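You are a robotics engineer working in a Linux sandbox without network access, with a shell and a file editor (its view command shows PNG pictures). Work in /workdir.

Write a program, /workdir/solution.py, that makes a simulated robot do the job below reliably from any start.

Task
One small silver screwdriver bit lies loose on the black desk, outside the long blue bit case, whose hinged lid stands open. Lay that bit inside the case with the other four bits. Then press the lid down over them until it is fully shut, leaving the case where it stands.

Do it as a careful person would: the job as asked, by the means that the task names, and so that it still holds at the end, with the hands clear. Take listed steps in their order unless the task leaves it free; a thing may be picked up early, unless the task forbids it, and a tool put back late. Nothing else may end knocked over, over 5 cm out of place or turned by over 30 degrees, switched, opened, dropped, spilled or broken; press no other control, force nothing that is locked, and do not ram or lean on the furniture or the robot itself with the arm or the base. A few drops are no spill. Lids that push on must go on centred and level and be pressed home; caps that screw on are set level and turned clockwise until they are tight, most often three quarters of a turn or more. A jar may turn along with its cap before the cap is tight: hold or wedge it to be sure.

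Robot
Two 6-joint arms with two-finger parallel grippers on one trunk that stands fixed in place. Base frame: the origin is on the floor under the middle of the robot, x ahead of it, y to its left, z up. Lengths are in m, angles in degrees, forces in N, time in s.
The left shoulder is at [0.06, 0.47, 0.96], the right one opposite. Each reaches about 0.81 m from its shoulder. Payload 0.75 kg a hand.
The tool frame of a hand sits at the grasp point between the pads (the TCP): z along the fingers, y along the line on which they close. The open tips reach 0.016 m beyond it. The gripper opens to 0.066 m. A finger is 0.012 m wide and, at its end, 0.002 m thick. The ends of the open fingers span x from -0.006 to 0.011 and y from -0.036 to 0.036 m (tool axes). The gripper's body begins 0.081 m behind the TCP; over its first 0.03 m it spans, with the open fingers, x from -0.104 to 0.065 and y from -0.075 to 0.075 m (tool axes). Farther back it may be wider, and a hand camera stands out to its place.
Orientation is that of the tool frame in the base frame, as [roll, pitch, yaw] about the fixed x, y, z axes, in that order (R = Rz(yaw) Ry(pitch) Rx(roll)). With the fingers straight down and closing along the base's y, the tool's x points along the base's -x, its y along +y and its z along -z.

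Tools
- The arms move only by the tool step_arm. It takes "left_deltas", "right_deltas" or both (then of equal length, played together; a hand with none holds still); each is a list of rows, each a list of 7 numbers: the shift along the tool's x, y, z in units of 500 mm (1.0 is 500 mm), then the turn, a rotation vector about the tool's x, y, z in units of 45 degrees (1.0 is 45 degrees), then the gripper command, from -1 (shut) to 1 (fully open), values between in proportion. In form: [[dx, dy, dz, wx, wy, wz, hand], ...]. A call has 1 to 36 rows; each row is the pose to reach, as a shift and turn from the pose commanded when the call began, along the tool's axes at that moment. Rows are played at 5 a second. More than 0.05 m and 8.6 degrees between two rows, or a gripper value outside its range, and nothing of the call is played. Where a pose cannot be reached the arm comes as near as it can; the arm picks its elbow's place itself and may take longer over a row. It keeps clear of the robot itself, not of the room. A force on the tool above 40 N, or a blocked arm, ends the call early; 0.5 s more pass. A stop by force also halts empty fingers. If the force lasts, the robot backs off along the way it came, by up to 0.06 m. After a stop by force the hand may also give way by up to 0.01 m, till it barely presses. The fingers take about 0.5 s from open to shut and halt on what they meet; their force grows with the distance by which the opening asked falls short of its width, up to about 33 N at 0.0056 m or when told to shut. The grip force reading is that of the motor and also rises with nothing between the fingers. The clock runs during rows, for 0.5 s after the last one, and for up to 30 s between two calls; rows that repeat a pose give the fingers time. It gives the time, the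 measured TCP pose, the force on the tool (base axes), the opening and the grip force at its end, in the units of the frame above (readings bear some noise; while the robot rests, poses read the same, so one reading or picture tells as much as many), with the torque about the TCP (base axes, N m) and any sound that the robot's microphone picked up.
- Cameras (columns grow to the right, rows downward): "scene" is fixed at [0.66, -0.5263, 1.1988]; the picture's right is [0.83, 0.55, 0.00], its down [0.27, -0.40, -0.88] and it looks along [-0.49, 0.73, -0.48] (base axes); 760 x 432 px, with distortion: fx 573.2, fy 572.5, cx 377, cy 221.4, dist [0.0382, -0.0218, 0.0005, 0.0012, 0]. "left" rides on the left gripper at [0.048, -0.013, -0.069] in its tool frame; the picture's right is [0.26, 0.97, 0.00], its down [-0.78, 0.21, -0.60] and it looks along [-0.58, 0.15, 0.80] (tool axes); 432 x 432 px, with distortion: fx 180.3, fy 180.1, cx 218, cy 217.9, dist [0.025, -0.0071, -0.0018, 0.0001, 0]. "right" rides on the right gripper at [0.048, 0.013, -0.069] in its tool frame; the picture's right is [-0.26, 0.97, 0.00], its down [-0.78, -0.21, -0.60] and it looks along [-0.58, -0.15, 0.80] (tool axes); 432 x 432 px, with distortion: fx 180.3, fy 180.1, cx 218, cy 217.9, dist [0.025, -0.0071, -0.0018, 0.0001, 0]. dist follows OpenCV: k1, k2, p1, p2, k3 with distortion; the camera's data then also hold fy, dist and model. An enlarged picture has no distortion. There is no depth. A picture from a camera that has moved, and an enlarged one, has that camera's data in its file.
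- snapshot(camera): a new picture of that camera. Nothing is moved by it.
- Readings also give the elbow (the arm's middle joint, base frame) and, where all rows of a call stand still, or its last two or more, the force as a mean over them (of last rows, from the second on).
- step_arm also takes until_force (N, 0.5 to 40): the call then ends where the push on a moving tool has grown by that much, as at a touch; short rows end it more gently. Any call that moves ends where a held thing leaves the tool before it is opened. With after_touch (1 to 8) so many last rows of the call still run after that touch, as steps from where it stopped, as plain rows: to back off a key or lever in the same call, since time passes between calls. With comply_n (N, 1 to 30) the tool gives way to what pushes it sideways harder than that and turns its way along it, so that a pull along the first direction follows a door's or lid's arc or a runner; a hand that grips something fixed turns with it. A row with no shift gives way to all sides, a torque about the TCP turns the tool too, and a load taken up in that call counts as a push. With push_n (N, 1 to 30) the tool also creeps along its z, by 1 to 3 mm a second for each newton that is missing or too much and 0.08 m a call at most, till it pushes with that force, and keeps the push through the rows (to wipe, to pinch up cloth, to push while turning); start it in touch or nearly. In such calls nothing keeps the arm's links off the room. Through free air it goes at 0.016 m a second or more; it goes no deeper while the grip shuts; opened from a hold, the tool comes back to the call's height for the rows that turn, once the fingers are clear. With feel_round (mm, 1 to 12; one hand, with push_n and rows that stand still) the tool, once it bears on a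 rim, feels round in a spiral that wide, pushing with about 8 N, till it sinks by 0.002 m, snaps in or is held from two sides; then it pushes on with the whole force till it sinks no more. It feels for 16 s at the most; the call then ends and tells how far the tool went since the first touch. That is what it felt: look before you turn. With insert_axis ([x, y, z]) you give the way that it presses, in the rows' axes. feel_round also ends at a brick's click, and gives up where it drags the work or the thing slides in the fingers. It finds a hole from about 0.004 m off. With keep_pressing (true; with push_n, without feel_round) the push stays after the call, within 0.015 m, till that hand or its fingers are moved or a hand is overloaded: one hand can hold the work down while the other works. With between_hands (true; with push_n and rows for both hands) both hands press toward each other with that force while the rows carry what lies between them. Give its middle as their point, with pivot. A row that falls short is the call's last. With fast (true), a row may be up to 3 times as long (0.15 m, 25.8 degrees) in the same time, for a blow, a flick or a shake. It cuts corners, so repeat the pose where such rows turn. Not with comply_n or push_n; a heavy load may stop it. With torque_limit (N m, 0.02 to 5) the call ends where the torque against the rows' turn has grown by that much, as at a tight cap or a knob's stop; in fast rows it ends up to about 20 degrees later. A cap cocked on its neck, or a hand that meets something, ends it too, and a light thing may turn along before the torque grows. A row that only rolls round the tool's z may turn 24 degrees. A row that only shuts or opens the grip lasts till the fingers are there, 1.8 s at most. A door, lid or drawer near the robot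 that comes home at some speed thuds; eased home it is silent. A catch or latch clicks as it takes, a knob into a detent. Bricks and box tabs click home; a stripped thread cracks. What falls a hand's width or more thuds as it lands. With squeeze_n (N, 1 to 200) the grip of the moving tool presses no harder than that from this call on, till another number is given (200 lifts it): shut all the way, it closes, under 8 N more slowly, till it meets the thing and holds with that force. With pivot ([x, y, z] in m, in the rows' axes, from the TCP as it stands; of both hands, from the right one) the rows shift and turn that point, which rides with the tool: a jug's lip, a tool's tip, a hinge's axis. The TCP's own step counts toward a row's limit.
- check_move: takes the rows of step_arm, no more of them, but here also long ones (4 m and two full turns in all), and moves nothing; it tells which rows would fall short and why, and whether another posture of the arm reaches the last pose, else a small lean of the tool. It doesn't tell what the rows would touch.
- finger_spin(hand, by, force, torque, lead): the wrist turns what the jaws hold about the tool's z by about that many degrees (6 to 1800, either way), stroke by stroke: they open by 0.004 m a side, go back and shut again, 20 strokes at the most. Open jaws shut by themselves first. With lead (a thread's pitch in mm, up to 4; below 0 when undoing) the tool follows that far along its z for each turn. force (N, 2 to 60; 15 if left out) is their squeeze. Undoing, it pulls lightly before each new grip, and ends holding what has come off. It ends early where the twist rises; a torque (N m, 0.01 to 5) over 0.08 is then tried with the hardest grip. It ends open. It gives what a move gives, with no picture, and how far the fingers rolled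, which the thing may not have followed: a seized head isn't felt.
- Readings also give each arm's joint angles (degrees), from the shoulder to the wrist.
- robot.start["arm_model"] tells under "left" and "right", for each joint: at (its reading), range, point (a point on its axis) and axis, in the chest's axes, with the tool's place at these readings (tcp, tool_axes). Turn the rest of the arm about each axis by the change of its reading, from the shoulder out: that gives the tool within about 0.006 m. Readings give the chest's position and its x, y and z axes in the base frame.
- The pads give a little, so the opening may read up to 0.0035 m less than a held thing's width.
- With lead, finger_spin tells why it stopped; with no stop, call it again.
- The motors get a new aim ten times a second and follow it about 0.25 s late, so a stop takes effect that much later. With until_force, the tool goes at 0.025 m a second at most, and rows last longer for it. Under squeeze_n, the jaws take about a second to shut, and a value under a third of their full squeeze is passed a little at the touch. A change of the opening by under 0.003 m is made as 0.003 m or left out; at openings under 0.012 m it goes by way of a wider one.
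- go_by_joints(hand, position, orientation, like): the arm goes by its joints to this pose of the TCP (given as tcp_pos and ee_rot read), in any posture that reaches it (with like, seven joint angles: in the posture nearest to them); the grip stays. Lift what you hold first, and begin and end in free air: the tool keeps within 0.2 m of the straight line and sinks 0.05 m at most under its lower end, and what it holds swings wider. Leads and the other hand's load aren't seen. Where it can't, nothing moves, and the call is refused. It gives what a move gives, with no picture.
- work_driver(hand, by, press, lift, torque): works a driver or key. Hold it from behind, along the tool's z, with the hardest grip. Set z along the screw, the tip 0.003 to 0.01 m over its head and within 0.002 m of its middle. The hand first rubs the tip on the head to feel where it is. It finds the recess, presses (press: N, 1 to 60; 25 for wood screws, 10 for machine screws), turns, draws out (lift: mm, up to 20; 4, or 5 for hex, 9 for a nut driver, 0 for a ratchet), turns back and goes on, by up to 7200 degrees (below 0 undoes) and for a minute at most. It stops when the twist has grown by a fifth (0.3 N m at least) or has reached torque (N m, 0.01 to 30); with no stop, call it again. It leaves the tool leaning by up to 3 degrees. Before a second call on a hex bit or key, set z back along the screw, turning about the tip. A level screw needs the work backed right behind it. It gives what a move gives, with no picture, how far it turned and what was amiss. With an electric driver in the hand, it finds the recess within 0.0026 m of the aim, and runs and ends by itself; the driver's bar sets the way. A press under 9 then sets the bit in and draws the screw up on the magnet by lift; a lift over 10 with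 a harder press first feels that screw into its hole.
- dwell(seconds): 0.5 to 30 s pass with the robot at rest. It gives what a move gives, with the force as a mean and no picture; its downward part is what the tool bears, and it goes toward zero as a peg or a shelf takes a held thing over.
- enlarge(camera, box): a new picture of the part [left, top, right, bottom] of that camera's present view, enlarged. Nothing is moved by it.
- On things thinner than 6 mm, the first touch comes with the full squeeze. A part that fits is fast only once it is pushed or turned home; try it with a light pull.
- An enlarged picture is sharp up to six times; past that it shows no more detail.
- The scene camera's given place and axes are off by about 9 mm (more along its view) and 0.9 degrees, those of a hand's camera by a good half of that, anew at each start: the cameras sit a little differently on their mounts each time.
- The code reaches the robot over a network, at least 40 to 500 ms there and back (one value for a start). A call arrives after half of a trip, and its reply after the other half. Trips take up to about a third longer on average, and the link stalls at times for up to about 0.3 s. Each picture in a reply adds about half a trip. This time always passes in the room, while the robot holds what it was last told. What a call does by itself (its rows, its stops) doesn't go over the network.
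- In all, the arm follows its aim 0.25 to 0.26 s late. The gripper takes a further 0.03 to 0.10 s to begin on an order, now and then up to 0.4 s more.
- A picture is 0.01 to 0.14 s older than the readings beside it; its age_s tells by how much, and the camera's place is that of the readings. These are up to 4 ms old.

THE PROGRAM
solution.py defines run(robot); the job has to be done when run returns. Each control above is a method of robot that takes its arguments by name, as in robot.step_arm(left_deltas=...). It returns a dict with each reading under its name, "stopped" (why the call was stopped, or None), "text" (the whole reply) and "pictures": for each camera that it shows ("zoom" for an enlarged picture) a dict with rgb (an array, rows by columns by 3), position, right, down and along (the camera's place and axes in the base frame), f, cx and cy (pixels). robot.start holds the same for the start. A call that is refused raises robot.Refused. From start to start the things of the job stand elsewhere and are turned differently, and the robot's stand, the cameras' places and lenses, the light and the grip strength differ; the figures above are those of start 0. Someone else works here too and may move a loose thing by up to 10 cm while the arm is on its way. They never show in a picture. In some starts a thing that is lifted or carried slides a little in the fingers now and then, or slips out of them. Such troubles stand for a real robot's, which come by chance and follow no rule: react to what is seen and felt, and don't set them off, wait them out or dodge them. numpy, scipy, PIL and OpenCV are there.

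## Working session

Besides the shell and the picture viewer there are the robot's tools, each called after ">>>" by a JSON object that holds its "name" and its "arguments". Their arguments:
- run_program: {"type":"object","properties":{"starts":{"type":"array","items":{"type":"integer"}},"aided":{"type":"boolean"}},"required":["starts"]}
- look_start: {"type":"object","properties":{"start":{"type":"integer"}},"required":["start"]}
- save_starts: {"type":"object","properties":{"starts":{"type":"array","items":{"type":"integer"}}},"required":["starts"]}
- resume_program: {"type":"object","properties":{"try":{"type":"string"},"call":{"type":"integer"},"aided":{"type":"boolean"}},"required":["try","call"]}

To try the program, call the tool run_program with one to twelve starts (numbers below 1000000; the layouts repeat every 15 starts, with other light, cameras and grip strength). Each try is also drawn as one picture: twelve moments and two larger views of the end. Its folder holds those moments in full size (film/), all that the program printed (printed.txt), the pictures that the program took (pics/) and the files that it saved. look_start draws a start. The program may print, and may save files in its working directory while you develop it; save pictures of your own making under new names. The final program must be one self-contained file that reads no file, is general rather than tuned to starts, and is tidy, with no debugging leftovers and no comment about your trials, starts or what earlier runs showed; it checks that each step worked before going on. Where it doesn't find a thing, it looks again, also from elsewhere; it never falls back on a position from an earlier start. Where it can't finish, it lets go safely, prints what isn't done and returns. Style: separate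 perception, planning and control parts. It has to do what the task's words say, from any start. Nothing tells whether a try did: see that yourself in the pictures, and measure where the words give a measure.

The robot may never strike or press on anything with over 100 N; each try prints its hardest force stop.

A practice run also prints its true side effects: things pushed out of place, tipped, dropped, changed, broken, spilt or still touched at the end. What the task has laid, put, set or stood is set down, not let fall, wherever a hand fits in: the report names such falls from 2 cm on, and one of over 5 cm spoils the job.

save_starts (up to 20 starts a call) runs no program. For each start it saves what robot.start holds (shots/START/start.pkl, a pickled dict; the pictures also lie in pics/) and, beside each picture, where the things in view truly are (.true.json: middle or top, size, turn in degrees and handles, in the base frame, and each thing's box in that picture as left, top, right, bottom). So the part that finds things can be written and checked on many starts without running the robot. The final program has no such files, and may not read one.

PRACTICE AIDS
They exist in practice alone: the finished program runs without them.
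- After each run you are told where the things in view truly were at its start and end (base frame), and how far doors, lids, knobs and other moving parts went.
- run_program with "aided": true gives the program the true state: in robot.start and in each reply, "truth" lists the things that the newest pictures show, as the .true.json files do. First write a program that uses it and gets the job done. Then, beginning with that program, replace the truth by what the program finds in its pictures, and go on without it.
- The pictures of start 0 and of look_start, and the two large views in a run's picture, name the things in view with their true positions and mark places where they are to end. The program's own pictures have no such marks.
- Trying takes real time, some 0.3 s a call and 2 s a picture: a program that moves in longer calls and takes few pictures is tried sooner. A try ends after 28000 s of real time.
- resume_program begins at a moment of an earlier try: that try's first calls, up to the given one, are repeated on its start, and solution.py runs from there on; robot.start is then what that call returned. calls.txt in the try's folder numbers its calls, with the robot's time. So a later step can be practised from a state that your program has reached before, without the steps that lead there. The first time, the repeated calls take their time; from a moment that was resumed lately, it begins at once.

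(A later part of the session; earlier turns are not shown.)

View /workdir/m0.png

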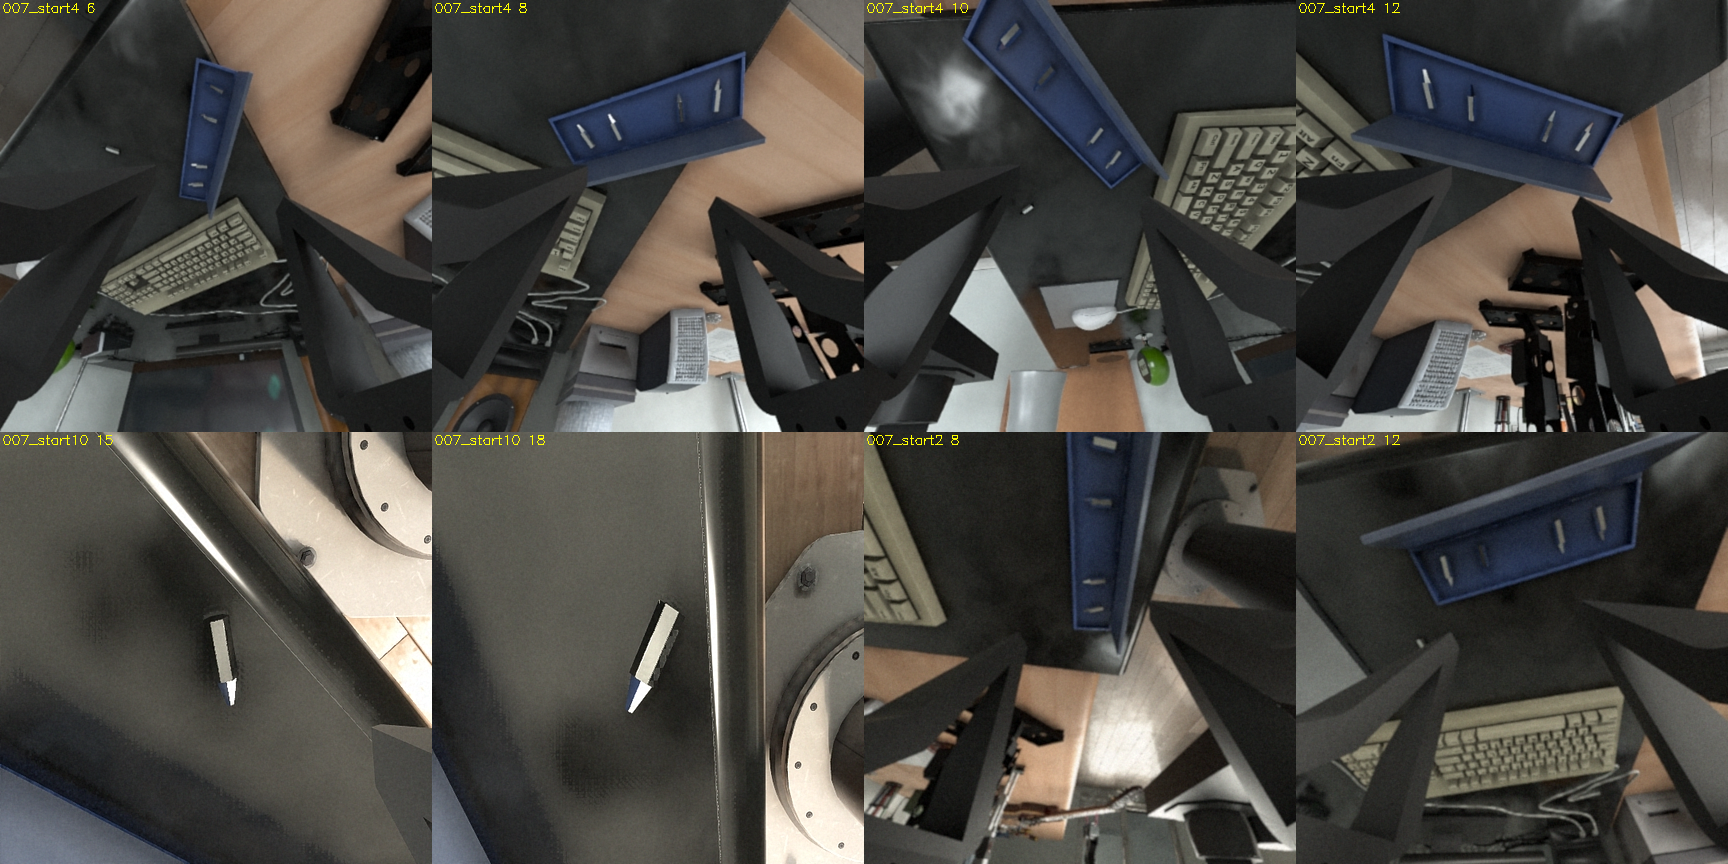

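```bash
cd /workdir; wc -l src/*.py; cat mk.sh; cat src/p0_head.py; cat src/p1_see.py
```

```text
  239 src/p0_head.py
  316 src/p1_see.py
  125 src/p2_bit.py
  180 src/p3_plan.py
  173 src/p4_arm.py
  288 src/p5_job.py
 1321 total
cd /workdir; cat src/p*.py dev/rec.py > solution.py; python3 -c "import solution"
"""Lay the loose screwdriver bit into the blue bit case and press the lid shut.

The file has four parts: geometry, perception, planning and control.  Lengths are in
metres and angles in radians.  The case, whose shape is known, also serves as the target
on which each arm's joint readings and hand camera are calibrated while it works.
"""
import itertools
from dataclasses import dataclass, replace

import cv2
import numpy as np
from scipy import ndimage
from scipy.spatial.transform import Rotation

# ======================================================================================
# Geometry
# ======================================================================================

UP = np.array([0.0, 0.0, 1.0])
FLAT = np.array([1.0, 1.0, 0.0])
DEG = np.pi / 180

DESK_HEIGHT = 0.74                      # first guess; pictures and touch refine it
DESK_MIDDLE = np.array([0.47, 0.0, 0.0])  # the stretch of desk that the arms can work on
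DESK_HALF = (0.25, 0.42)
TRAY = np.array([0.051, 0.190, 0.0115])  # outside: across, along, up
LID = np.array([0.052, 0.192, 0.0043])
HINGE = np.array([-0.0245, 0.0, 0.011])
WALL = 0.003                            # thickness of the tray's walls and floor

SHANK = 0.0165                          # length of a bit's hexagonal part
POINT = 0.0085                          # length of its tapered part
BIT_HEIGHT = 0.0063

TIP = np.array([0.0025, 0.0, 0.016])    # middle of the fingers' ends, in the tool frame
FULL_GAP = 0.066

CORNERS = np.array(list(itertools.product((0.0, 1.0), repeat=3)))


def rot(vector):
    return Rotation.from_rotvec(vector).as_matrix()


def rotvec(matrix):
    return Rotation.from_matrix(matrix).as_rotvec()


def unit(vector):
    return vector / np.linalg.norm(vector, axis=-1, keepdims=True)


def heading(yaw):
    return np.stack([np.cos(yaw), np.sin(yaw), np.zeros_like(yaw)], -1)


def bearing(vector):
    return np.arctan2(vector[..., 1], vector[..., 0])


def wrap(angle):
    return (angle + np.pi) % (2 * np.pi) - np.pi


def attitude(yaw, lean):
    """Tool axes for fingers down and the tool's x towards yaw, then leant over.

    lean is a level vector towards where the wrist goes, as long as the angle.
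    """
    x = heading(yaw)
    down = np.broadcast_to(-UP, x.shape)
    return rot(np.cross(UP, lean)) @ np.stack([x, np.cross(down, x), down], -1)


def yaw_and_lean(axes):
    """The inverse of attitude."""
    turn = np.cross(UP, -axes[:, 2])
    sine = np.linalg.norm(turn)
    turn = turn * np.arcsin(min(sine, 1.0)) / max(sine, 1e-9)
    return bearing(rot(-turn) @ axes[:, 0]), np.cross(turn, UP)


def combinations(*choices):
    return [values.ravel() for values in np.meshgrid(*choices, indexing="ij")]


def finger_points(gap, levels):
    """Points on the four edges of each wedge-shaped finger: (finger, level, 4, 3)."""
    return np.array([[[TIP + [across * (0.0055 + 0.35 * up), side * (gap / 2 + thick), -up]
                       for across in (-1, 1) for thick in (0, 0.002 + 0.49 * up)]
                      for up in levels] for side in (-1, 1)])


@dataclass(frozen=True)
class Pose:
    """One pose of a hand, or many: the fingertips' place, and yaw and lean as in attitude."""
    tip: np.ndarray
    yaw: np.ndarray
    lean: np.ndarray

    @classmethod
    def tilted(cls, tip, yaw, pitch, roll):
        """Poses that lean along the tool's x by pitch and across it by roll."""
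        lean = pitch[:, None] * heading(yaw) + roll[:, None] * heading(yaw + np.pi / 2)
        return cls(tip + 0 * lean, yaw, lean)

    @classmethod
    def joined(cls, parts):
        return cls(np.vstack([part.tip for part in parts]), np.hstack([part.yaw for part in parts]),
                   np.vstack([part.lean for part in parts]))

    def __getitem__(self, index):
        return Pose(self.tip[index], self.yaw[index], self.lean[index])

    @property
    def axes(self):
        return attitude(self.yaw, self.lean)

    @property
    def pitch(self):
        return (self.lean * heading(self.yaw)).sum(-1)

    def moved(self, shift):
        return replace(self, tip=self.tip + shift)

    def at_height(self, z):
        return replace(self, tip=self.tip * FLAT + UP * z)

    def carry(self, points):
        """Where these points of the tool frame lie in each pose."""
        return self.tip[..., None, :] + (points - TIP) @ np.swapaxes(self.axes, -1, -2)


@dataclass(frozen=True)
class Case:
    """Own frame: x from the hinge to the front, y along the case, z up from the desk."""
    centre: np.ndarray
    yaw: float
    lid: float

    @property
    def axes(self):
        return rot(UP * self.yaw)

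    @property
    def desk(self):
        return self.centre[2]

    def world(self, points):
        return np.asarray(points) @ self.axes.T + self.centre

    def local(self, points):
        return (points - self.centre) @ self.axes

    @property
    def lid_axes(self):
        return self.axes @ rot([0, -self.lid, 0])

    def blocks(self):
        """Tray and lid, each as (first corner, axes, size)."""
        return [(self.world(-TRAY * FLAT / 2), self.axes, TRAY),
                (self.world(HINGE - [0, LID[1] / 2, 0]), self.lid_axes, LID)]

    def corners(self):
        return np.array([start + CORNERS * size @ axes.T for start, axes, size in self.blocks()])

    def distances(self, points):
        """From the points to the tray and to the lid; negative inside."""
        beyond = np.array([abs((points - start) @ axes - size / 2) - size / 2
                           for start, axes, size in self.blocks()])
        return np.linalg.norm(np.maximum(beyond, 0), axis=-1) + np.minimum(beyond.max(-1), 0)


@dataclass(frozen=True)
class Bit:
    """centre is the middle of the shank; yaw runs from there to the point."""
    centre: np.ndarray
    yaw: float


class Kinematics:
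    """One arm's chain of joints, from the robot's own model of it."""

    def __init__(self, start, side):
        model = start["arm_model"][side]
        chest, turn = np.array(start["chest position"]), np.array(start["chest axes"]).T
        self.joints = [i for i, axis in enumerate(model["axis"]) if np.any(axis)]
        self.home = DEG * np.array(model["at"])[self.joints]
        self.limits = DEG * np.array(model["range"])[self.joints]
        self.points = np.array(model["point"])[self.joints] @ turn.T + chest
        self.axes = unit(np.array(model["axis"])[self.joints] @ turn.T)
        self.tcp = turn @ model["tcp"] + chest
        self.tool = rot(rotvec(turn @ np.array(model["tool_axes"]).T))
        self.shoulder = self.points[1]

    def forward(self, angles):
        """TCP, tool axes and Jacobian."""
        turn, shift, axes, points = np.eye(3), np.zeros(3), [], []
        steps = rot(self.axes * (angles - self.home)[:, None])
        for axis, point, step in zip(self.axes, self.points, steps):
            axes.append(turn @ axis)
            points.append(turn @ point + shift)
            shift = shift + turn @ (point - step @ point)
            turn = turn @ step
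        tcp = turn @ self.tcp + shift
        jacobian = np.vstack([np.cross(axes, tcp - np.array(points)).T, np.transpose(axes)])
        return tcp, turn @ self.tool, jacobian

    def inverse(self, tcp, axes, near):
        angles = near.copy()
        for _ in range(40):
            at, turned, jacobian = self.forward(angles)
            miss = np.r_[tcp - at, rotvec(axes @ turned.T)]
            if np.abs(miss).max() < 1e-5:
                break
            step = jacobian.T @ np.linalg.solve(jacobian @ jacobian.T + 1e-5 * np.eye(6), miss)
            angles += step * min(1.0, 0.3 / np.abs(step).max())
        return angles

    def spare_reach(self, poses):
        """Angle by which the upper arm could still sink in these poses; negative: too far."""
        elbow, wrist = self.points[2], self.points[4]
        upper, fore = np.linalg.norm(elbow - self.shoulder), np.linalg.norm(wrist - elbow)
        hand = np.linalg.norm(self.tcp - wrist)
        span = poses.carry(-hand * UP[None])[..., 0, :] - self.shoulder
        far = np.linalg.norm(span, axis=-1)
        cosine = (upper ** 2 + far ** 2 - fore ** 2) / (2 * upper * far)
        bend = np.arccos(np.minimum(cosine, 1.0)) - np.maximum(cosine - 1, 0)
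        lowest = np.arcsin((elbow - self.shoulder)[2] / upper) - (self.limits[1, 1] - self.home[1])
        return bend + np.minimum(np.arcsin(span[..., 2] / far), 0) - lowest

    def homeward(self, tip):
        return bearing(self.shoulder - tip)

    def twist(self, poses):
        """About the angle of the last joint: none where the tool's x faces the shoulder."""
        return wrap(poses.yaw - self.homeward(poses.tip))


# ======================================================================================
# Perception
# ======================================================================================

class Picture:
    """An image with its lens, and the camera's pose as far as it is known."""

    def __init__(self, data):
        self.focal = np.array([data["f"], data.get("fy", data["f"])])
        self.middle = np.array([data["cx"], data["cy"]])
        self.dist = np.array(data.get("dist", np.zeros(5)), float)
        self.eye = np.array(data["position"], float)
        self.axes = rot(rotvec(np.column_stack([data["right"], data["down"], data["along"]])))
        rgb = np.asarray(data["rgb"], np.float32)
        self.size = np.array(rgb.shape[1::-1])
        rgb = rgb / self._colour_cast(rgb)
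        self.grey = rgb.mean(2)
        self.blue = cv2.GaussianBlur(rgb[..., 2] - rgb[..., :2].mean(2), (0, 0), 0.7)
        self.is_blue = self.blue > np.maximum(8, 0.14 * self.grey)
        self.hidden = np.zeros(self.grey.shape, bool)
        self.angles = None

    @staticmethod
    def _colour_cast(rgb):
        """The tint of what is dark and nearly grey: the desk and the gripper."""
        colours = cv2.GaussianBlur(rgb, (0, 0), 1.5)[::4, ::4].reshape(-1, 3)
        level = colours.mean(1)
        plain = (level > 15) & (level < 110) & (np.ptp(colours, axis=1) < 0.35 * level)
        if plain.sum() < 50:
            return np.ones(3, np.float32)
        return np.median(colours[plain] / level[plain, None], axis=0)

    def project(self, points, pose=None):
        eye, axes = pose or (self.eye, self.axes)
        seen = (points - eye) @ axes
        depth = np.maximum(seen[..., 2], 1e-3)
        x, y = np.clip(seen[..., 0] / depth, -9, 9), np.clip(seen[..., 1] / depth, -9, 9)
        k1, k2, p1, p2, k3 = self.dist
        r2 = np.minimum(x * x + y * y, 3.0)
        gain = 1 + r2 * (k1 + r2 * (k2 + r2 * k3))
        return self.middle + self.focal * np.stack(
            [x * gain + 2 * p1 * x * y + p2 * (r2 + 2 * x * x),
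             y * gain + 2 * p2 * x * y + p1 * (r2 + 2 * y * y)], -1)

    def on_level(self, pixel, height):
        """Where the ray through a pixel comes down to this height, or None."""
        lens = np.array([[self.focal[0], 0, self.middle[0]],
                         [0, self.focal[1], self.middle[1]], [0, 0, 1]])
        flat = cv2.undistortPoints(np.array(pixel, float).reshape(1, 1, 2), lens, self.dist)
        ray = self.axes @ np.r_[flat.ravel(), 1]
        return self.eye + ray * (height - self.eye[2]) / ray[2] if ray[2] < -0.05 else None

    @staticmethod
    def sample(image, pixels, outside=0.0):
        return ndimage.map_coordinates(image.astype(np.float32), [pixels[..., 1], pixels[..., 0]],
                                       order=1, cval=outside)

    def cover(self, bodies, pose=None):
        """Mask of the convex bodies with these corner points."""
        mask = np.zeros(self.grey.shape, np.uint8)
        for body in bodies:
            pixels = np.round(self.project(body.reshape(-1, 3), pose) * 4).astype(np.int32)
            cv2.fillConvexPoly(mask, cv2.convexHull(pixels), 1, shift=2)
        return mask > 0

    def grown(self, mask, angle):
        distance = cv2.distanceTransform((~mask).astype(np.uint8), cv2.DIST_L2, 3)
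        return distance <= angle * self.focal[0]

    def hide_fingers(self, tcp, axes, gap):
        fingers = finger_points(gap, np.linspace(0, 0.055, 6)) @ axes.T + tcp
        self.hidden = self.grown(self.cover(fingers), 0.06)


def blue_spots(picture, desk):
    """Places on the desk where something blue of about the case's size shows, best first."""
    mask = cv2.morphologyEx((picture.is_blue & ~picture.hidden).astype(np.uint8),
                            cv2.MORPH_OPEN, np.ones((3, 3), np.uint8))
    _, _, stats, centres = cv2.connectedComponentsWithStats(mask)
    spots = []
    for pixels, centre in zip(stats[1:, cv2.CC_STAT_AREA], centres[1:]):
        spot = picture.on_level(centre, desk + 0.02)
        if spot is None or not (0.2 < spot[0] < 0.8 and abs(spot[1]) < 0.45):
            continue
        area = pixels * (((spot - picture.eye) @ picture.axes[:, 2]) / picture.focal[0]) ** 2
        if 0.0008 < area < 0.04:
            spots.append((area, spot * FLAT + UP * desk))
    return [spot for _, spot in sorted(spots, key=lambda item: -item[0])]


class Tracker:
    """Estimates the case's pose together with one arm's errors, picture by picture.

    The state holds the joints' offsets, the turn and shift of the camera on its mount,
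    and the case.  Each picture updates it through the case's outline, as in an iterated
    Kalman filter.
    """
    JOINTS, TURN, SHIFT, CENTRE, YAW, LID = slice(0, 6), slice(6, 9), slice(9, 12), slice(12, 15), 15, 16
    COUNT = 17
    MOVABLE = [12, 13, 15, 16]
    LOOSE = np.array([0.05, 0.05, 30 * DEG, 8 * DEG])
    PLAY = 0.08 * DEG

    def __init__(self, kinematics, tcp, axes, picture):
        self.kinematics = kinematics
        self.mount_shift, self.mount_axes = (picture.eye - tcp) @ axes, axes.T @ picture.axes
        self.known = False
        self.state = np.zeros(self.COUNT)
        self.state[self.CENTRE], self.state[self.LID] = UP * DESK_HEIGHT, 95 * DEG
        self.cov = np.diag(np.r_[DEG * np.array([1, 1.3, 1.5, 2.5, 2.5, 3, 0.4, 0.4, 0.4]),
                                 [0.003] * 3, 0.05, 0.05, 0.01, 1, 1] ** 2)

    @property
    def offsets(self):
        return self.state[self.JOINTS]

    @property
    def case(self):
        return self._case(self.state)

    def _case(self, state):
        return Case(state[self.CENTRE].copy(), state[self.YAW], state[self.LID])

    def _camera(self, picture, state):
        angles = picture.angles + state[self.JOINTS]
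        if len(state) > self.COUNT:
            angles = angles + state[self.COUNT:]
        tcp, axes, _ = self.kinematics.forward(angles)
        return (tcp + axes @ (self.mount_shift + state[self.SHIFT]),
                axes @ rot(state[self.TURN]) @ self.mount_axes)

    def adopt(self, picture, near, gap):
        """Note the joint readings behind a new picture of this hand, and mask the fingers."""
        axes = picture.axes @ self.mount_axes.T
        tcp = picture.eye - axes @ self.mount_shift
        picture.angles = self.kinematics.inverse(tcp, axes, near)
        picture.hide_fingers(tcp, axes, gap)
        self.place(picture)

    def place(self, picture):
        """Give the picture the best camera pose that is known by now."""
        picture.eye, picture.axes = self._camera(picture, self.state)

    def _released(self, case):
        """State and covariance with the case at a new guess, tied to nothing seen before."""
        state, cov = self.state.copy(), self.cov.copy()
        state[self.MOVABLE] = *case.centre[:2], case.yaw, case.lid
        cov[self.MOVABLE, :] = cov[:, self.MOVABLE] = 0
        cov[self.MOVABLE, self.MOVABLE] = self.LOOSE ** 2
        return state, cov

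    def expect(self, lid):
        """The hand has worked on the case: it may have shifted, and the lid stands anew."""
        self.state[self.LID] = lid
        self.cov[self.LID, :] = self.cov[:, self.LID] = 0
        self.cov[self.MOVABLE, self.MOVABLE] += np.array([0.003, 0.003, 2 * DEG, 8 * DEG]) ** 2

    def follow(self, picture):
        """Update from a picture that shows the case about where it is expected."""
        fit = self._fit(picture, self.state, self.cov)
        return self._accept(picture, fit)

    def search(self, picture):
        """Find the case anywhere in the picture."""
        lids = [self.case.lid]
        guesses = [guess for spot in blue_spots(picture, self.case.desk)[:2] for lid in lids
                   for guess in self._guesses(picture, spot, lid)]
        fits = [self._fit(picture, *self._released(guess)) for guess in guesses]
        fits = [fit for fit in fits if fit and fit["share"] > 0.6]
        return self._accept(picture, max(fits, key=lambda fit: fit["merit"], default=None))

    def touch(self, angles, point, height):
        """Update from a contact: this point of the tool lay that high above the desk."""
        tcp, axes, jacobian = self.kinematics.forward(angles + self.offsets)
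        lever = axes @ point
        slope = np.zeros(self.COUNT)
        slope[self.JOINTS] = jacobian[2] + np.cross(jacobian[3:].T, lever)[:, 2]
        slope[self.CENTRE] = -UP
        miss = self.case.desk + height - (tcp + lever)[2]
        gain = self.cov @ slope / (slope @ self.cov @ slope + 0.001 ** 2)
        self.state = self.state + gain * miss
        self.cov = self.cov - np.outer(gain, slope @ self.cov)

    def _accept(self, picture, fit):
        if not fit or fit["merit"] < 0.6 or fit["surprise"] > 45:
            return False
        self.state, self.cov, self.known = fit["state"], fit["cov"], True
        self.place(picture)
        return True

    @staticmethod
    def _best_shift(picture, mask, span):
        """The shift, of at most span pixels, that lays the mask best on what is blue."""
        vote = np.where(picture.hidden, 0, 2 * picture.is_blue - 1).astype(np.float32)
        left, top, width, height = cv2.boundingRect(mask.astype(np.uint8))
        if not width:
            return np.zeros(2), -np.inf
        area = np.pad(vote, span)[top:top + height + 2 * span, left:left + width + 2 * span]
        score = cv2.matchTemplate(area, mask[top:top + height, left:left + width].astype(np.float32),
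                                  cv2.TM_CCORR)
        _, best, _, at = cv2.minMaxLoc(score)
        return np.array(at, float) - span, best

    def _guesses(self, picture, spot, lid):
        """The best rough pose near the spot for each of the two sides that the lid may be on."""
        def match(case):
            shift, score = self._best_shift(picture, picture.cover(case.corners()), 50)
            centre = picture.on_level(picture.project(case.centre) + shift, case.desk)
            return (score, replace(case, centre=centre)) if centre is not None else (-np.inf, case)

        tried = [match(match(Case(spot, yaw, lid))[1]) for yaw in DEG * np.arange(0, 360, 8)]
        tried = [case for _, case in sorted(tried, key=lambda item: -item[0])]
        return [tried[0], next(case for case in tried if np.cos(case.yaw - tried[0].yaw) < -0.7)]

    def _outline(self, picture, state):
        """Points on the case's outline: block, place in it, pixel and outward normal."""
        pose, case = self._camera(picture, state), self._case(state)
        rows = []
        for block, (start, axes, size) in enumerate(case.blocks()):
            eye = (pose[0] - start) @ axes
            for along, ends in itertools.product(range(3), itertools.product((0, 1), repeat=2)):
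                others = [axis for axis in range(3) if axis != along]
                faces = [eye[axis] > size[axis] if end else eye[axis] < 0
                         for axis, end in zip(others, ends)]
                if faces[0] == faces[1]:
                    continue
                count = max(1, int(size[along] / 0.004))
                places = np.zeros((count, 3))
                places[:, along], places[:, others] = (np.arange(count) + 0.5) / count, ends
                points = start + places * size @ axes.T
                pixels = picture.project(points, pose)
                ahead = picture.project(points + 1e-4 * axes[:, along], pose) - pixels + 1e-9
                normals = unit(ahead[:, ::-1] * [1, -1])
                inner = picture.project(start + axes @ size / 2, pose)
                normals *= np.sign(((pixels - inner) * normals).sum(1))[:, None]
                rows.append(np.column_stack([np.full(count, block), places, pixels, normals]))
        rows = np.vstack(rows)
        covered = picture.cover(case.corners(), pose)
        rows = rows[picture.sample(covered, rows[:, 4:6] + 2.5 * rows[:, 6:]) < 0.1]
        return rows[:, 0].astype(int), rows[:, 1:4], rows[:, 4:6], rows[:, 6:]

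    @staticmethod
    def _edges(picture, pixels, normals, span):
        """Along each normal: where the blue ends, whether it does, and whether that is in view."""
        steps = np.arange(-span - 2, span + 2.1, 0.5)
        line = pixels[:, None] + steps[:, None] * normals[:, None]
        blue, grey = picture.sample(picture.blue, line), 0.35 * picture.sample(picture.grey, line)
        hidden = picture.sample(picture.hidden, line, 1.0) > 0
        blue_drop, grey_drop = blue[:, :-8] - blue[:, 8:], grey[:, :-8] - grey[:, 8:]
        strength = (blue_drop + np.minimum(abs(grey_drop), 1.5 * np.maximum(blue_drop, 0))
                    - np.maximum(blue[:, 8:] - 4, 0))
        strength[hidden[:, :-8] | hidden[:, 8:]] = 0
        best = strength.argmax(1)[:, None]
        profile = sum(layer * np.take_along_axis(drop, best, 1)
                      for layer, drop in ((blue, blue_drop), (grey, grey_drop)))
        window = best + np.arange(7)
        slope = np.take_along_axis(profile[:, :-2] - profile[:, 2:], window, 1)
        weight = np.maximum(slope - 0.4 * slope.max(1, keepdims=True), 0) + 1e-9
        in_view = ~hidden[:, 2 * span:2 * span + 9].any(1)
        return (weight * steps[window + 1]).sum(1) / weight.sum(1), (strength.max(1) > 6) & in_view, in_view

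    def _fit(self, picture, prior, cov):
        prior = np.r_[prior, np.zeros(6)]
        full = np.diag(np.full(len(prior), self.PLAY ** 2))
        full[:self.COUNT, :self.COUNT] = cov
        stiffness = np.linalg.inv(full)

        def pixels_at(state, block, places):
            points = np.array([start + places * size @ axes.T
                               for start, axes, size in self._case(state).blocks()])
            return picture.project(points[block, np.arange(len(block))], self._camera(picture, state))

        def linearised(state, block, places):
            pixels = pixels_at(state, block, places)
            return pixels, np.stack([(pixels_at(state + nudge, block, places) - pixels) / 1e-5
                                     for nudge in 1e-5 * np.eye(len(state))], -1)

        def solve(state, slopes, misses, weights):
            info = stiffness + slopes.T * weights @ slopes
            pull = slopes.T @ (weights * misses) + stiffness @ (prior - state)
            return state + np.linalg.solve(info, pull), info

        _, slopes = linearised(prior, np.zeros(1, int), np.full((1, 3), 0.5))
        slopes = slopes[0]
        doubt = np.sqrt(np.trace(slopes @ full @ slopes.T))
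        mask = picture.cover(self._case(prior).corners(), self._camera(picture, prior))
        shift, _ = self._best_shift(picture, mask, int(min(3 * doubt, 40)) + 1)
        state, info = solve(prior, slopes, shift, np.full(2, 1 / 3.0 ** 2))
        for span in (12, 9, 6, 4, 3, 2, 2):
            block, places, pixels, normals = self._outline(picture, state)
            misses, found, in_view = self._edges(picture, pixels, normals, span)
            if found.sum() < 25:
                return None
            _, slopes = linearised(state, block[found], places[found])
            slopes = np.einsum("nk,nkj->nj", normals[found], slopes)
            misses, scale = misses[found], 0.3 * span
            left, begun = misses, state
            for _ in range(4):
                weights = 1 / (1 + (left / scale) ** 2) / (0.5 + scale) ** 2
                state, info = solve(begun, slopes, misses, weights)
                left = misses - slopes @ (state - begun)
        snug = (np.exp(-0.5 * (left / 0.9) ** 2)).sum() / in_view.sum()
        return {"state": state[:self.COUNT],
                "cov": np.linalg.inv(info)[:self.COUNT, :self.COUNT],
                "surprise": (state - prior) @ stiffness @ (state - prior),
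                "share": in_view.mean(),
                "merit": snug * self._overlap(picture, state)}

    def _overlap(self, picture, state):
        """The share of the blue patch under the model that the model accounts for."""
        mask = picture.cover(self._case(state).corners(), self._camera(picture, state))
        labels, _ = ndimage.label(picture.is_blue & ~picture.hidden)
        patch = np.isin(labels, np.unique(labels[mask])) & (labels > 0)
        return (patch & picture.grown(mask, 0.015)).sum() / max(patch.sum(), 1)
```

```bash
cd /workdir; cat src/p2_bit.py; cat src/p3_plan.py
```

```text
def level_grid(centre, half, cell, yaw=0.0):
    """A rectangle of points on a level plane; its columns run along yaw."""
    x, y = (np.arange(-round(size / cell), round(size / cell) + 1) * cell for size in half)
    return centre + x[None, :, None] * heading(yaw) + y[:, None, None] * heading(yaw + np.pi / 2)


def desk_view(picture, case, grid):
    """Log brightness above the bare desk's at the points of a grid.

    It is 0 behind the case, and NaN where the picture has no good view of the points.
    """
    pixels = picture.project(grid)
    rays = unit(grid - picture.eye)
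    seen = ((picture.sample(picture.hidden, pixels, 1.0) == 0) & (rays[..., 2] < -0.5)
            & (rays @ picture.axes[:, 2] > 0.3))
    covered = picture.sample(picture.grown(picture.cover(case.corners()), 0.008), pixels) > 0
    cell = np.linalg.norm(grid[0, 1] - grid[0, 0])
    blur = max(0.4, 0.4 * cell * picture.focal[0] / (picture.eye[2] - case.desk))
    level = np.log(picture.sample(cv2.GaussianBlur(picture.grey, (0, 0), blur), pixels) + 8)
    if (seen & ~covered).any():
        level -= np.percentile(level[seen & ~covered], 30)
    return np.where(seen, level * ~covered, np.nan).astype(np.float32)


class DeskMap:
    """Where the pictures show anything else than the bare, dark desk."""
    CELL = 0.004

    def __init__(self, pictures, case):
        grid = level_grid(DESK_MIDDLE + UP * case.desk, DESK_HALF, self.CELL)
        darkest = np.fmin.reduce([desk_view(picture, case, grid) for picture in pictures])
        self.origin = grid[0, 0, :2]
        self.taken = cv2.blur(np.where(np.isnan(darkest), 0.2, darkest > 0.5), (7, 7))

    def clutter(self, points):
        """From 0 over the bare desk to 1 over other things or beyond its edge."""
        return Picture.sample(self.taken, (points[..., :2] - self.origin) / self.CELL, 1.0)


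def tray_contents(picture, case):
    """For each thing in the tray its cells, in the case's frame; None without a full view."""
    inside = TRAY[:2] / 2 - WALL - 0.0015
    grid = level_grid(case.centre + UP * (WALL + 0.004), inside, 0.001, case.yaw)
    pixels = picture.project(grid)
    if picture.sample(picture.hidden | picture.cover(case.corners()[1:]), pixels, 1.0).mean() > 0.06:
        return None
    floor, rim = (picture.cover([case.world((2 * CORNERS - 1) * [*inside, 0] + UP * height)])
                  for height in (WALL, TRAY[2]))
    grey = picture.sample(cv2.GaussianBlur(picture.grey, (0, 0), 0.7), pixels) + 8
    oddness = 0
    for layer, scale in ((np.log(grey), 0.45), (picture.sample(picture.blue, pixels) / grey, 0.3)):
        oddness = oddness + abs(layer - ndimage.median_filter(layer, (41, 1), mode="mirror")) / scale
    odd = (oddness > 1) & (picture.sample(floor & rim, pixels) == 1)
    labels, count = ndimage.label(ndimage.binary_dilation(odd, iterations=2))
    things = [case.local(grid[odd & (labels == label)]) for label in range(1, count + 1)]
    return [cells for cells in things if len(cells) >= 25 and np.ptp(cells[:, 0]) < 0.032]


class BitFinder:
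    """Finds a loose bit by its top facet: a bar that is brighter than all that lies around it."""
    REACH = 0.025
    # Rectangles in the bit's frame, in millimetres: from, to along it and from, to across it.
    FACET = [(-8, 0, -1.7, 1.7), (0, 8, -1.7, 1.7)]
    AROUND = ([(start, start + 9, side, side + 3) for start in (-9, 0, 9) for side in (-7.5, 4.5)]
              + [(-13, -10.5, -1.7, 1.7), (20, 23, -1.7, 1.7)])
    PARTS = [(-8.3, 8.3, -1.8, 1.8), (-8.3, 8.3, 1.8, 3.7), (-8.3, 8.3, -3.7, -1.8),
             (8.3, 13, 0, 2.6), (8.3, 13, -2.6, 0), (13, 17, 0, 1.7), (13, 17, -1.7, 0)]

    @classmethod
    def _means(cls, image, cell, yaw, rectangles):
        """For a bit at each cell, turned by yaw: the image's mean over each rectangle."""
        grid = 1000 * level_grid(0 * UP, (cls.REACH,) * 2, cell, -yaw)
        means = []
        for rectangle in rectangles:
            low, high = np.reshape(rectangle, (2, 2)).T
            inside = np.minimum(grid[..., :2] - low, high - grid[..., :2]) / (1000 * cell)
            kernel = np.clip(inside + 0.5, 0, 1).prod(-1).astype(np.float32)
            means.append(cv2.matchTemplate(image, kernel / kernel.sum(), cv2.TM_CCORR))
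        return np.array(means)

    @classmethod
    def _contrast(cls, view, cell, yaw):
        dim, bright = (np.nan_to_num(view, nan=level) for level in (-1.0, 1.0))
        around = cls._means(bright, cell, yaw, cls.AROUND)
        return (cls._means(dim, cell, yaw, cls.FACET).min(0) - around.max(0)
                - np.maximum(around.mean(0) - 0.4, 0))

    @classmethod
    def candidates(cls, picture, case):
        """(contrast, bit) for all that looks like a loose bit in the picture, roughly placed."""
        cell, yaws = 0.00125, DEG * np.arange(0, 360, 15)
        grid = level_grid(DESK_MIDDLE + UP * (case.desk + BIT_HEIGHT), DESK_HALF, cell)
        view = desk_view(picture, case, grid)
        contrast = np.array([cls._contrast(view, cell, yaw) for yaw in yaws])
        best, margin = contrast.max(0), round(cls.REACH / cell)
        peaks = np.argwhere((best == ndimage.maximum_filter(best, 25)) & (best > 0.15))
        return [(best[row, column], Bit(grid[row + margin, column + margin],
                                        yaws[contrast[:, row, column].argmax()]))
                for row, column in peaks]

    @classmethod
    def measure(cls, picture, case, near, radius):
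        """(contrast, bit) for the best match within the radius, exactly placed."""
        cell = 0.0005
        grid = level_grid(near * FLAT + UP * (case.desk + BIT_HEIGHT), (radius + cls.REACH,) * 2, cell)
        view = desk_view(picture, case, grid)
        yaws = DEG * np.arange(0, 360, 5)
        contrast = np.array([cls._contrast(view, cell, yaw) for yaw in yaws])
        if contrast.max() <= 0:
            return 0.0, None
        margin = round(cls.REACH / cell)
        centres = grid[margin:-margin, margin:-margin]
        peak = centres[np.unravel_index(contrast.argmax(), contrast.shape)[1:]]
        likely = (contrast > 0.5 * contrast.max()) & (np.linalg.norm(centres - peak, axis=-1) < 0.011)
        view = np.nan_to_num(view, nan=np.nanmedian(view))
        areas = np.array([(b - a) * (d - c) for a, b, c, d in cls.PARTS])
        explained = np.zeros(contrast.shape)
        for index in np.flatnonzero(likely.any((1, 2))):
            desk = cls._means(view, cell, yaws[index], cls.AROUND).mean(0)
            parts = cls._means(view, cell, yaws[index], cls.PARTS) - desk
            explained[index] = np.tensordot(areas, parts ** 2, 1) * likely[index]
        index, row, column = np.unravel_index(explained.argmax(), explained.shape)
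        return contrast.max(), Bit(centres[row, column], yaws[index])


# ======================================================================================
# Planning
# ======================================================================================

SAFE = 0.09         # fingertips this high above the desk clear the open lid
LOW = 0.028         # at this height they carry a bit clear of the tray
RELEASE_GAP = 0.014
HOPELESS = 40       # a plan that costs more than this is not carried out
ROOM = np.array([[0.19, -0.31], [0.75, 0.25]])  # where the hand may be, in x and y

BODY = np.vstack([level_grid(np.array(centre), half, 0.012).reshape(-1, 3) for centre, half in (
    ([0.0, 0.0, -0.081], (0.024, 0.072)),       # the bar that the fingers run on
    ([0.05, 0.0, -0.066], (0.012, 0.024)),      # the cameras on either side of it
    ([-0.08, 0.0, -0.083], (0.024, 0.024)))])


def excess(value, good, bad):
    """A cost that sets in where the value passes good and reaches 1 at bad."""
    return np.maximum((value - good) / (bad - good), 0) ** 2


def free_spots(contents):
    """Three places along the tray's widest gap, and how far each is from the next thing."""
    end = TRAY[1] / 2 - WALL
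    taken = np.sort(np.concatenate([[-end, end]] + [cells[:, 1] for cells in contents]))
    widest = np.diff(taken).argmax()
    low, high = taken[widest:widest + 2]
    aside = np.array([-0.009, 0, 0.009])
    return (low + high) / 2 + aside, (high - low) / 2 - abs(aside)


@dataclass(frozen=True)
class Grasp:
    """pose and gap of the open hand; way is 1 if the bit points along the tool's x, else -1."""
    pose: Pose
    gap: float
    way: float


class Planner:
    """Chooses one arm's poses by their cost; each plan comes as (cost, plan)."""
    LID_RADIUS = 0.039

    def __init__(self, kinematics, camera):
        self.kinematics, self.camera = kinematics, camera

    def between(self, start, end, shares):
        """Poses on the straight way, turning the way round that the last joint allows."""
        twist, homeward = self.kinematics.twist, self.kinematics.homeward
        turn = twist(end) - twist(start) + wrap(homeward(end.tip) - homeward(start.tip))
        return Pose(start.tip + np.outer(shares, end.tip - start.tip), start.yaw + shares * turn,
                    start.lean + np.outer(shares, end.lean - start.lean))

    def within_reach(self, pose):
        """The pose, leant towards the shoulder as far as the arm's length calls for."""
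        extra = DEG * np.arange(0, 45.0)
        leans = pose.lean + np.outer(extra, heading(self.kinematics.homeward(pose.tip)))
        poses = Pose(pose.tip + 0 * leans, pose.yaw + 0 * extra, leans)
        return poses[np.argmax(np.minimum(self.kinematics.spare_reach(poses), 8 * DEG))]

    def _strain(self, poses, desk):
        """What poses cost the arm itself and in nearness to the furniture."""
        body, twist = poses.carry(BODY), abs(self.kinematics.twist(poses))
        outside = np.maximum(ROOM[0] - body[..., :2], body[..., :2] - ROOM[1]).max((-1, -2))
        return (4 * excess(self.kinematics.spare_reach(poses), 9 * DEG, 5 * DEG)
                + 10 * excess(twist, 135 * DEG, 155 * DEG) + 0.1 * twist ** 2
                + excess(np.linalg.norm(poses.lean, axis=-1), 0, 28 * DEG)
                + 3 * excess(body[..., 2].min(-1) - desk, 0.06, 0.045)
                + 3 * excess(outside, 0, 0.03))

    @staticmethod
    def _crowding(poses, gap, case, in_tray=False):
        """What poses cost in nearness to the case."""
        fingers = finger_points(gap, np.arange(0, 0.064, 0.005)).reshape(-1, 3)
        near = case.distances(poses.carry(fingers))[int(in_tray):].min((0, -1))
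        return (4 * excess(near, 0.008, 0.003)
                + 4 * excess(case.distances(poses.carry(BODY)).min((0, -1)), 0.02, 0.01))

    def view(self, target, distance, yaw, ahead=8 * DEG, lean=0 * UP):
        """A pose, turned about as wished, whose camera sees the target above the fingers."""
        turn, extra = combinations(DEG * np.arange(-60, 61, 10), DEG * np.arange(0, 46, 3))
        leans = lean + np.outer(extra, heading(self.kinematics.homeward(target)))
        sight = self.camera + distance * np.array([-np.sin(ahead), 0, np.cos(ahead)])
        tips = target - attitude(yaw + turn, leans) @ (sight - TIP)
        tips[:, 2] = np.maximum(tips[:, 2], target[2] + SAFE)
        poses = Pose(tips, yaw + turn, leans)
        cost = self._strain(poses, target[2]) + (turn / (15 * DEG)) ** 2
        return cost.min(), poses[cost.argmin()]

    def pick(self, case, bit, contents, desk_map):
        """The grasp that suits both the bit's place and its place to be."""
        plans, places = [], {way: self._places(case, contents, way) for way in (1, -1)}
        for way, gap in itertools.product(places, (0.028, 0.016)):
            pitch, roll = combinations(DEG * np.arange(-35, 36, 5), DEG * np.arange(-20, 21, 5))
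            poses = Pose.tilted(bit.centre * FLAT + UP * case.desk + 0.001 * heading(bit.yaw),
                                bit.yaw + np.arccos(way) + 0 * pitch, pitch, roll)
            cost = (self._strain(poses, case.desk) + excess(abs(roll), 0, 12 * DEG) + excess(gap, 0.028, 0.02)
                    + np.max([self._crowding(poses.moved(UP * up), gap, case) for up in (0, 0.02, 0.04)], 0)
                    + 3 * desk_map.clutter(poses.carry(finger_points(gap, [0.02, 0.04]).reshape(-1, 3))).mean(-1))
            onward, ends = places[way]
            cost = cost + (onward + self._change(poses[:, None], ends)).min(1)
            plans.append((cost.min(), Grasp(poses[cost.argmin()], gap, way)))
        return min(plans, key=lambda plan: plan[0])

    def place(self, case, contents, grasp):
        """The pose in which the held bit rests on the tray's floor."""
        cost, poses = self._places(case, contents, grasp.way)
        cost = cost + self._change(grasp.pose, poses)
        return cost.min(), poses[cost.argmin()]

    def _change(self, picks, places):
        """What it costs to tip the bit out of level and to turn it."""
        return (excess(abs(places.pitch - picks.pitch), 0, 12 * DEG)
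                + 0.15 * abs(self.kinematics.twist(places) - self.kinematics.twist(picks)))

    def _places(self, case, contents, way):
        spots, room = free_spots(contents)
        spot, forward, turn, pitch, roll = combinations(
            range(3), [0, 0.002, 0.004], DEG * np.arange(0, 360, 30),
            DEG * np.arange(-36, 37, 6), DEG * np.arange(-30, 31, 6))
        middle = case.world(np.column_stack([forward, spots[spot], WALL + 0 * turn]))
        yaw = case.yaw + turn
        poses = Pose.tilted(middle - way * (POINT / 2 - 0.001) * heading(yaw), yaw, pitch, roll)
        fingers = case.local(poses.carry(finger_points(RELEASE_GAP, [0.008]).reshape(-1, 3)))
        width = np.maximum(abs(fingers[..., 0]).max(-1), forward + (SHANK + POINT) / 2 * abs(np.cos(turn)))
        cost = (self._strain(poses, case.desk) + 4 * excess(TRAY[0] / 2 - WALL - width, 0.009, 0.004)
                + excess(abs(roll), 0, 25 * DEG) + 1.5 * np.sin(turn) ** 2
                + excess(room[spot], 0.03, 0.02))
        best = np.argsort(cost)[:1500]
        cost = cost[best] + np.max([self._crowding(poses[best].moved(UP * up), RELEASE_GAP, case, True)
                                    for up in (0, 0.02)], 0)
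        return cost, poses[best]

    def route(self, case, start, end, desk_map):
        """Poses that take a held bit to above its place: low if possible, else over the lid."""
        start, end = (pose.at_height(case.desk + LOW) for pose in (start, end))
        behind, inside = case.local(start.tip)[0], case.local(end.tip)[0]
        detours = [[]] + [[case.world([x, side * (LID[1] / 2 + wide), LOW]) for x in corners]
                          for side in (-1, 1) for wide in (0.035, 0.05)
                          for corners in ([inside + 0.005], [max(behind, -0.06), inside + 0.005])]
        routes = [[start.at_height(case.desk + SAFE), end.at_height(case.desk + SAFE)]]
        for tips in detours:
            lengths = np.cumsum(np.linalg.norm(np.diff([start.tip, *tips, end.tip], axis=0), axis=1))
            for shares in (lengths[:-1] / max(lengths[-1], 1e-6), np.ones(len(tips))):
                turned = self.between(start, end, shares)
                routes.append([self.within_reach(replace(turned[i], tip=tip)) for i, tip in enumerate(tips)])
        costs = []
        for poses in routes:
            path = Pose.joined([self.between(a, b, np.linspace(0, 1, 25))
                                for a, b in zip([start] + poses, poses + [end])])
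            costs.append((self._strain(path, case.desk) + self._crowding(path, BIT_HEIGHT, case, True)).max()
                         + 6 * desk_map.clutter(path.tip).max()
                         + 4 * np.linalg.norm(np.diff(path.tip, axis=0), axis=1).sum()
                         + 6 * excess(path.tip[:, 2].max() - case.desk, LOW, SAFE))
        return min(costs), routes[int(np.argmin(costs))] + [end]

    def lid_push(self, case):
        """Poses in which the shut fingers take the lid from behind and lead it down."""
        plans = []
        for along, turn in itertools.product((0, -0.035, 0.035), DEG * np.arange(0, 360, 45)):
            poses = [self._on_lid(replace(case, lid=lid), along, case.yaw + turn, spare)
                     for lid, spare in [(case.lid, 0.016)] + [(lid, 0) for lid in np.linspace(case.lid, 9 * DEG, 9)]]
            cost = (self._strain(Pose.joined(poses), case.desk).max()
                    + excess(abs(along), 0, 0.035) + 1.5 * np.sin(turn) ** 2)
            plans.append((cost, poses))
        return min(plans, key=lambda plan: plan[0])

    def _on_lid(self, case, along, yaw, spare):
        """The pose in which the hand is spare away from the lid's outer face."""
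        radial, _, normal = case.lid_axes.T
        contact = case.world(HINGE + [0, along, 0]) + self.LID_RADIUS * radial + LID[2] * normal
        fingers = finger_points(0, np.arange(0, 0.064, 0.002)).reshape(-1, 3)
        pose = Pose(contact, yaw, 0 * UP)
        for _ in range(3):
            points = pose.carry(fingers) - pose.tip
            depth = (points @ normal)[points @ radial < LID[0] - self.LID_RADIUS].min()
            pose = self.within_reach(Pose(contact + (spare - depth) * normal, yaw, 0 * UP))
        return pose
```

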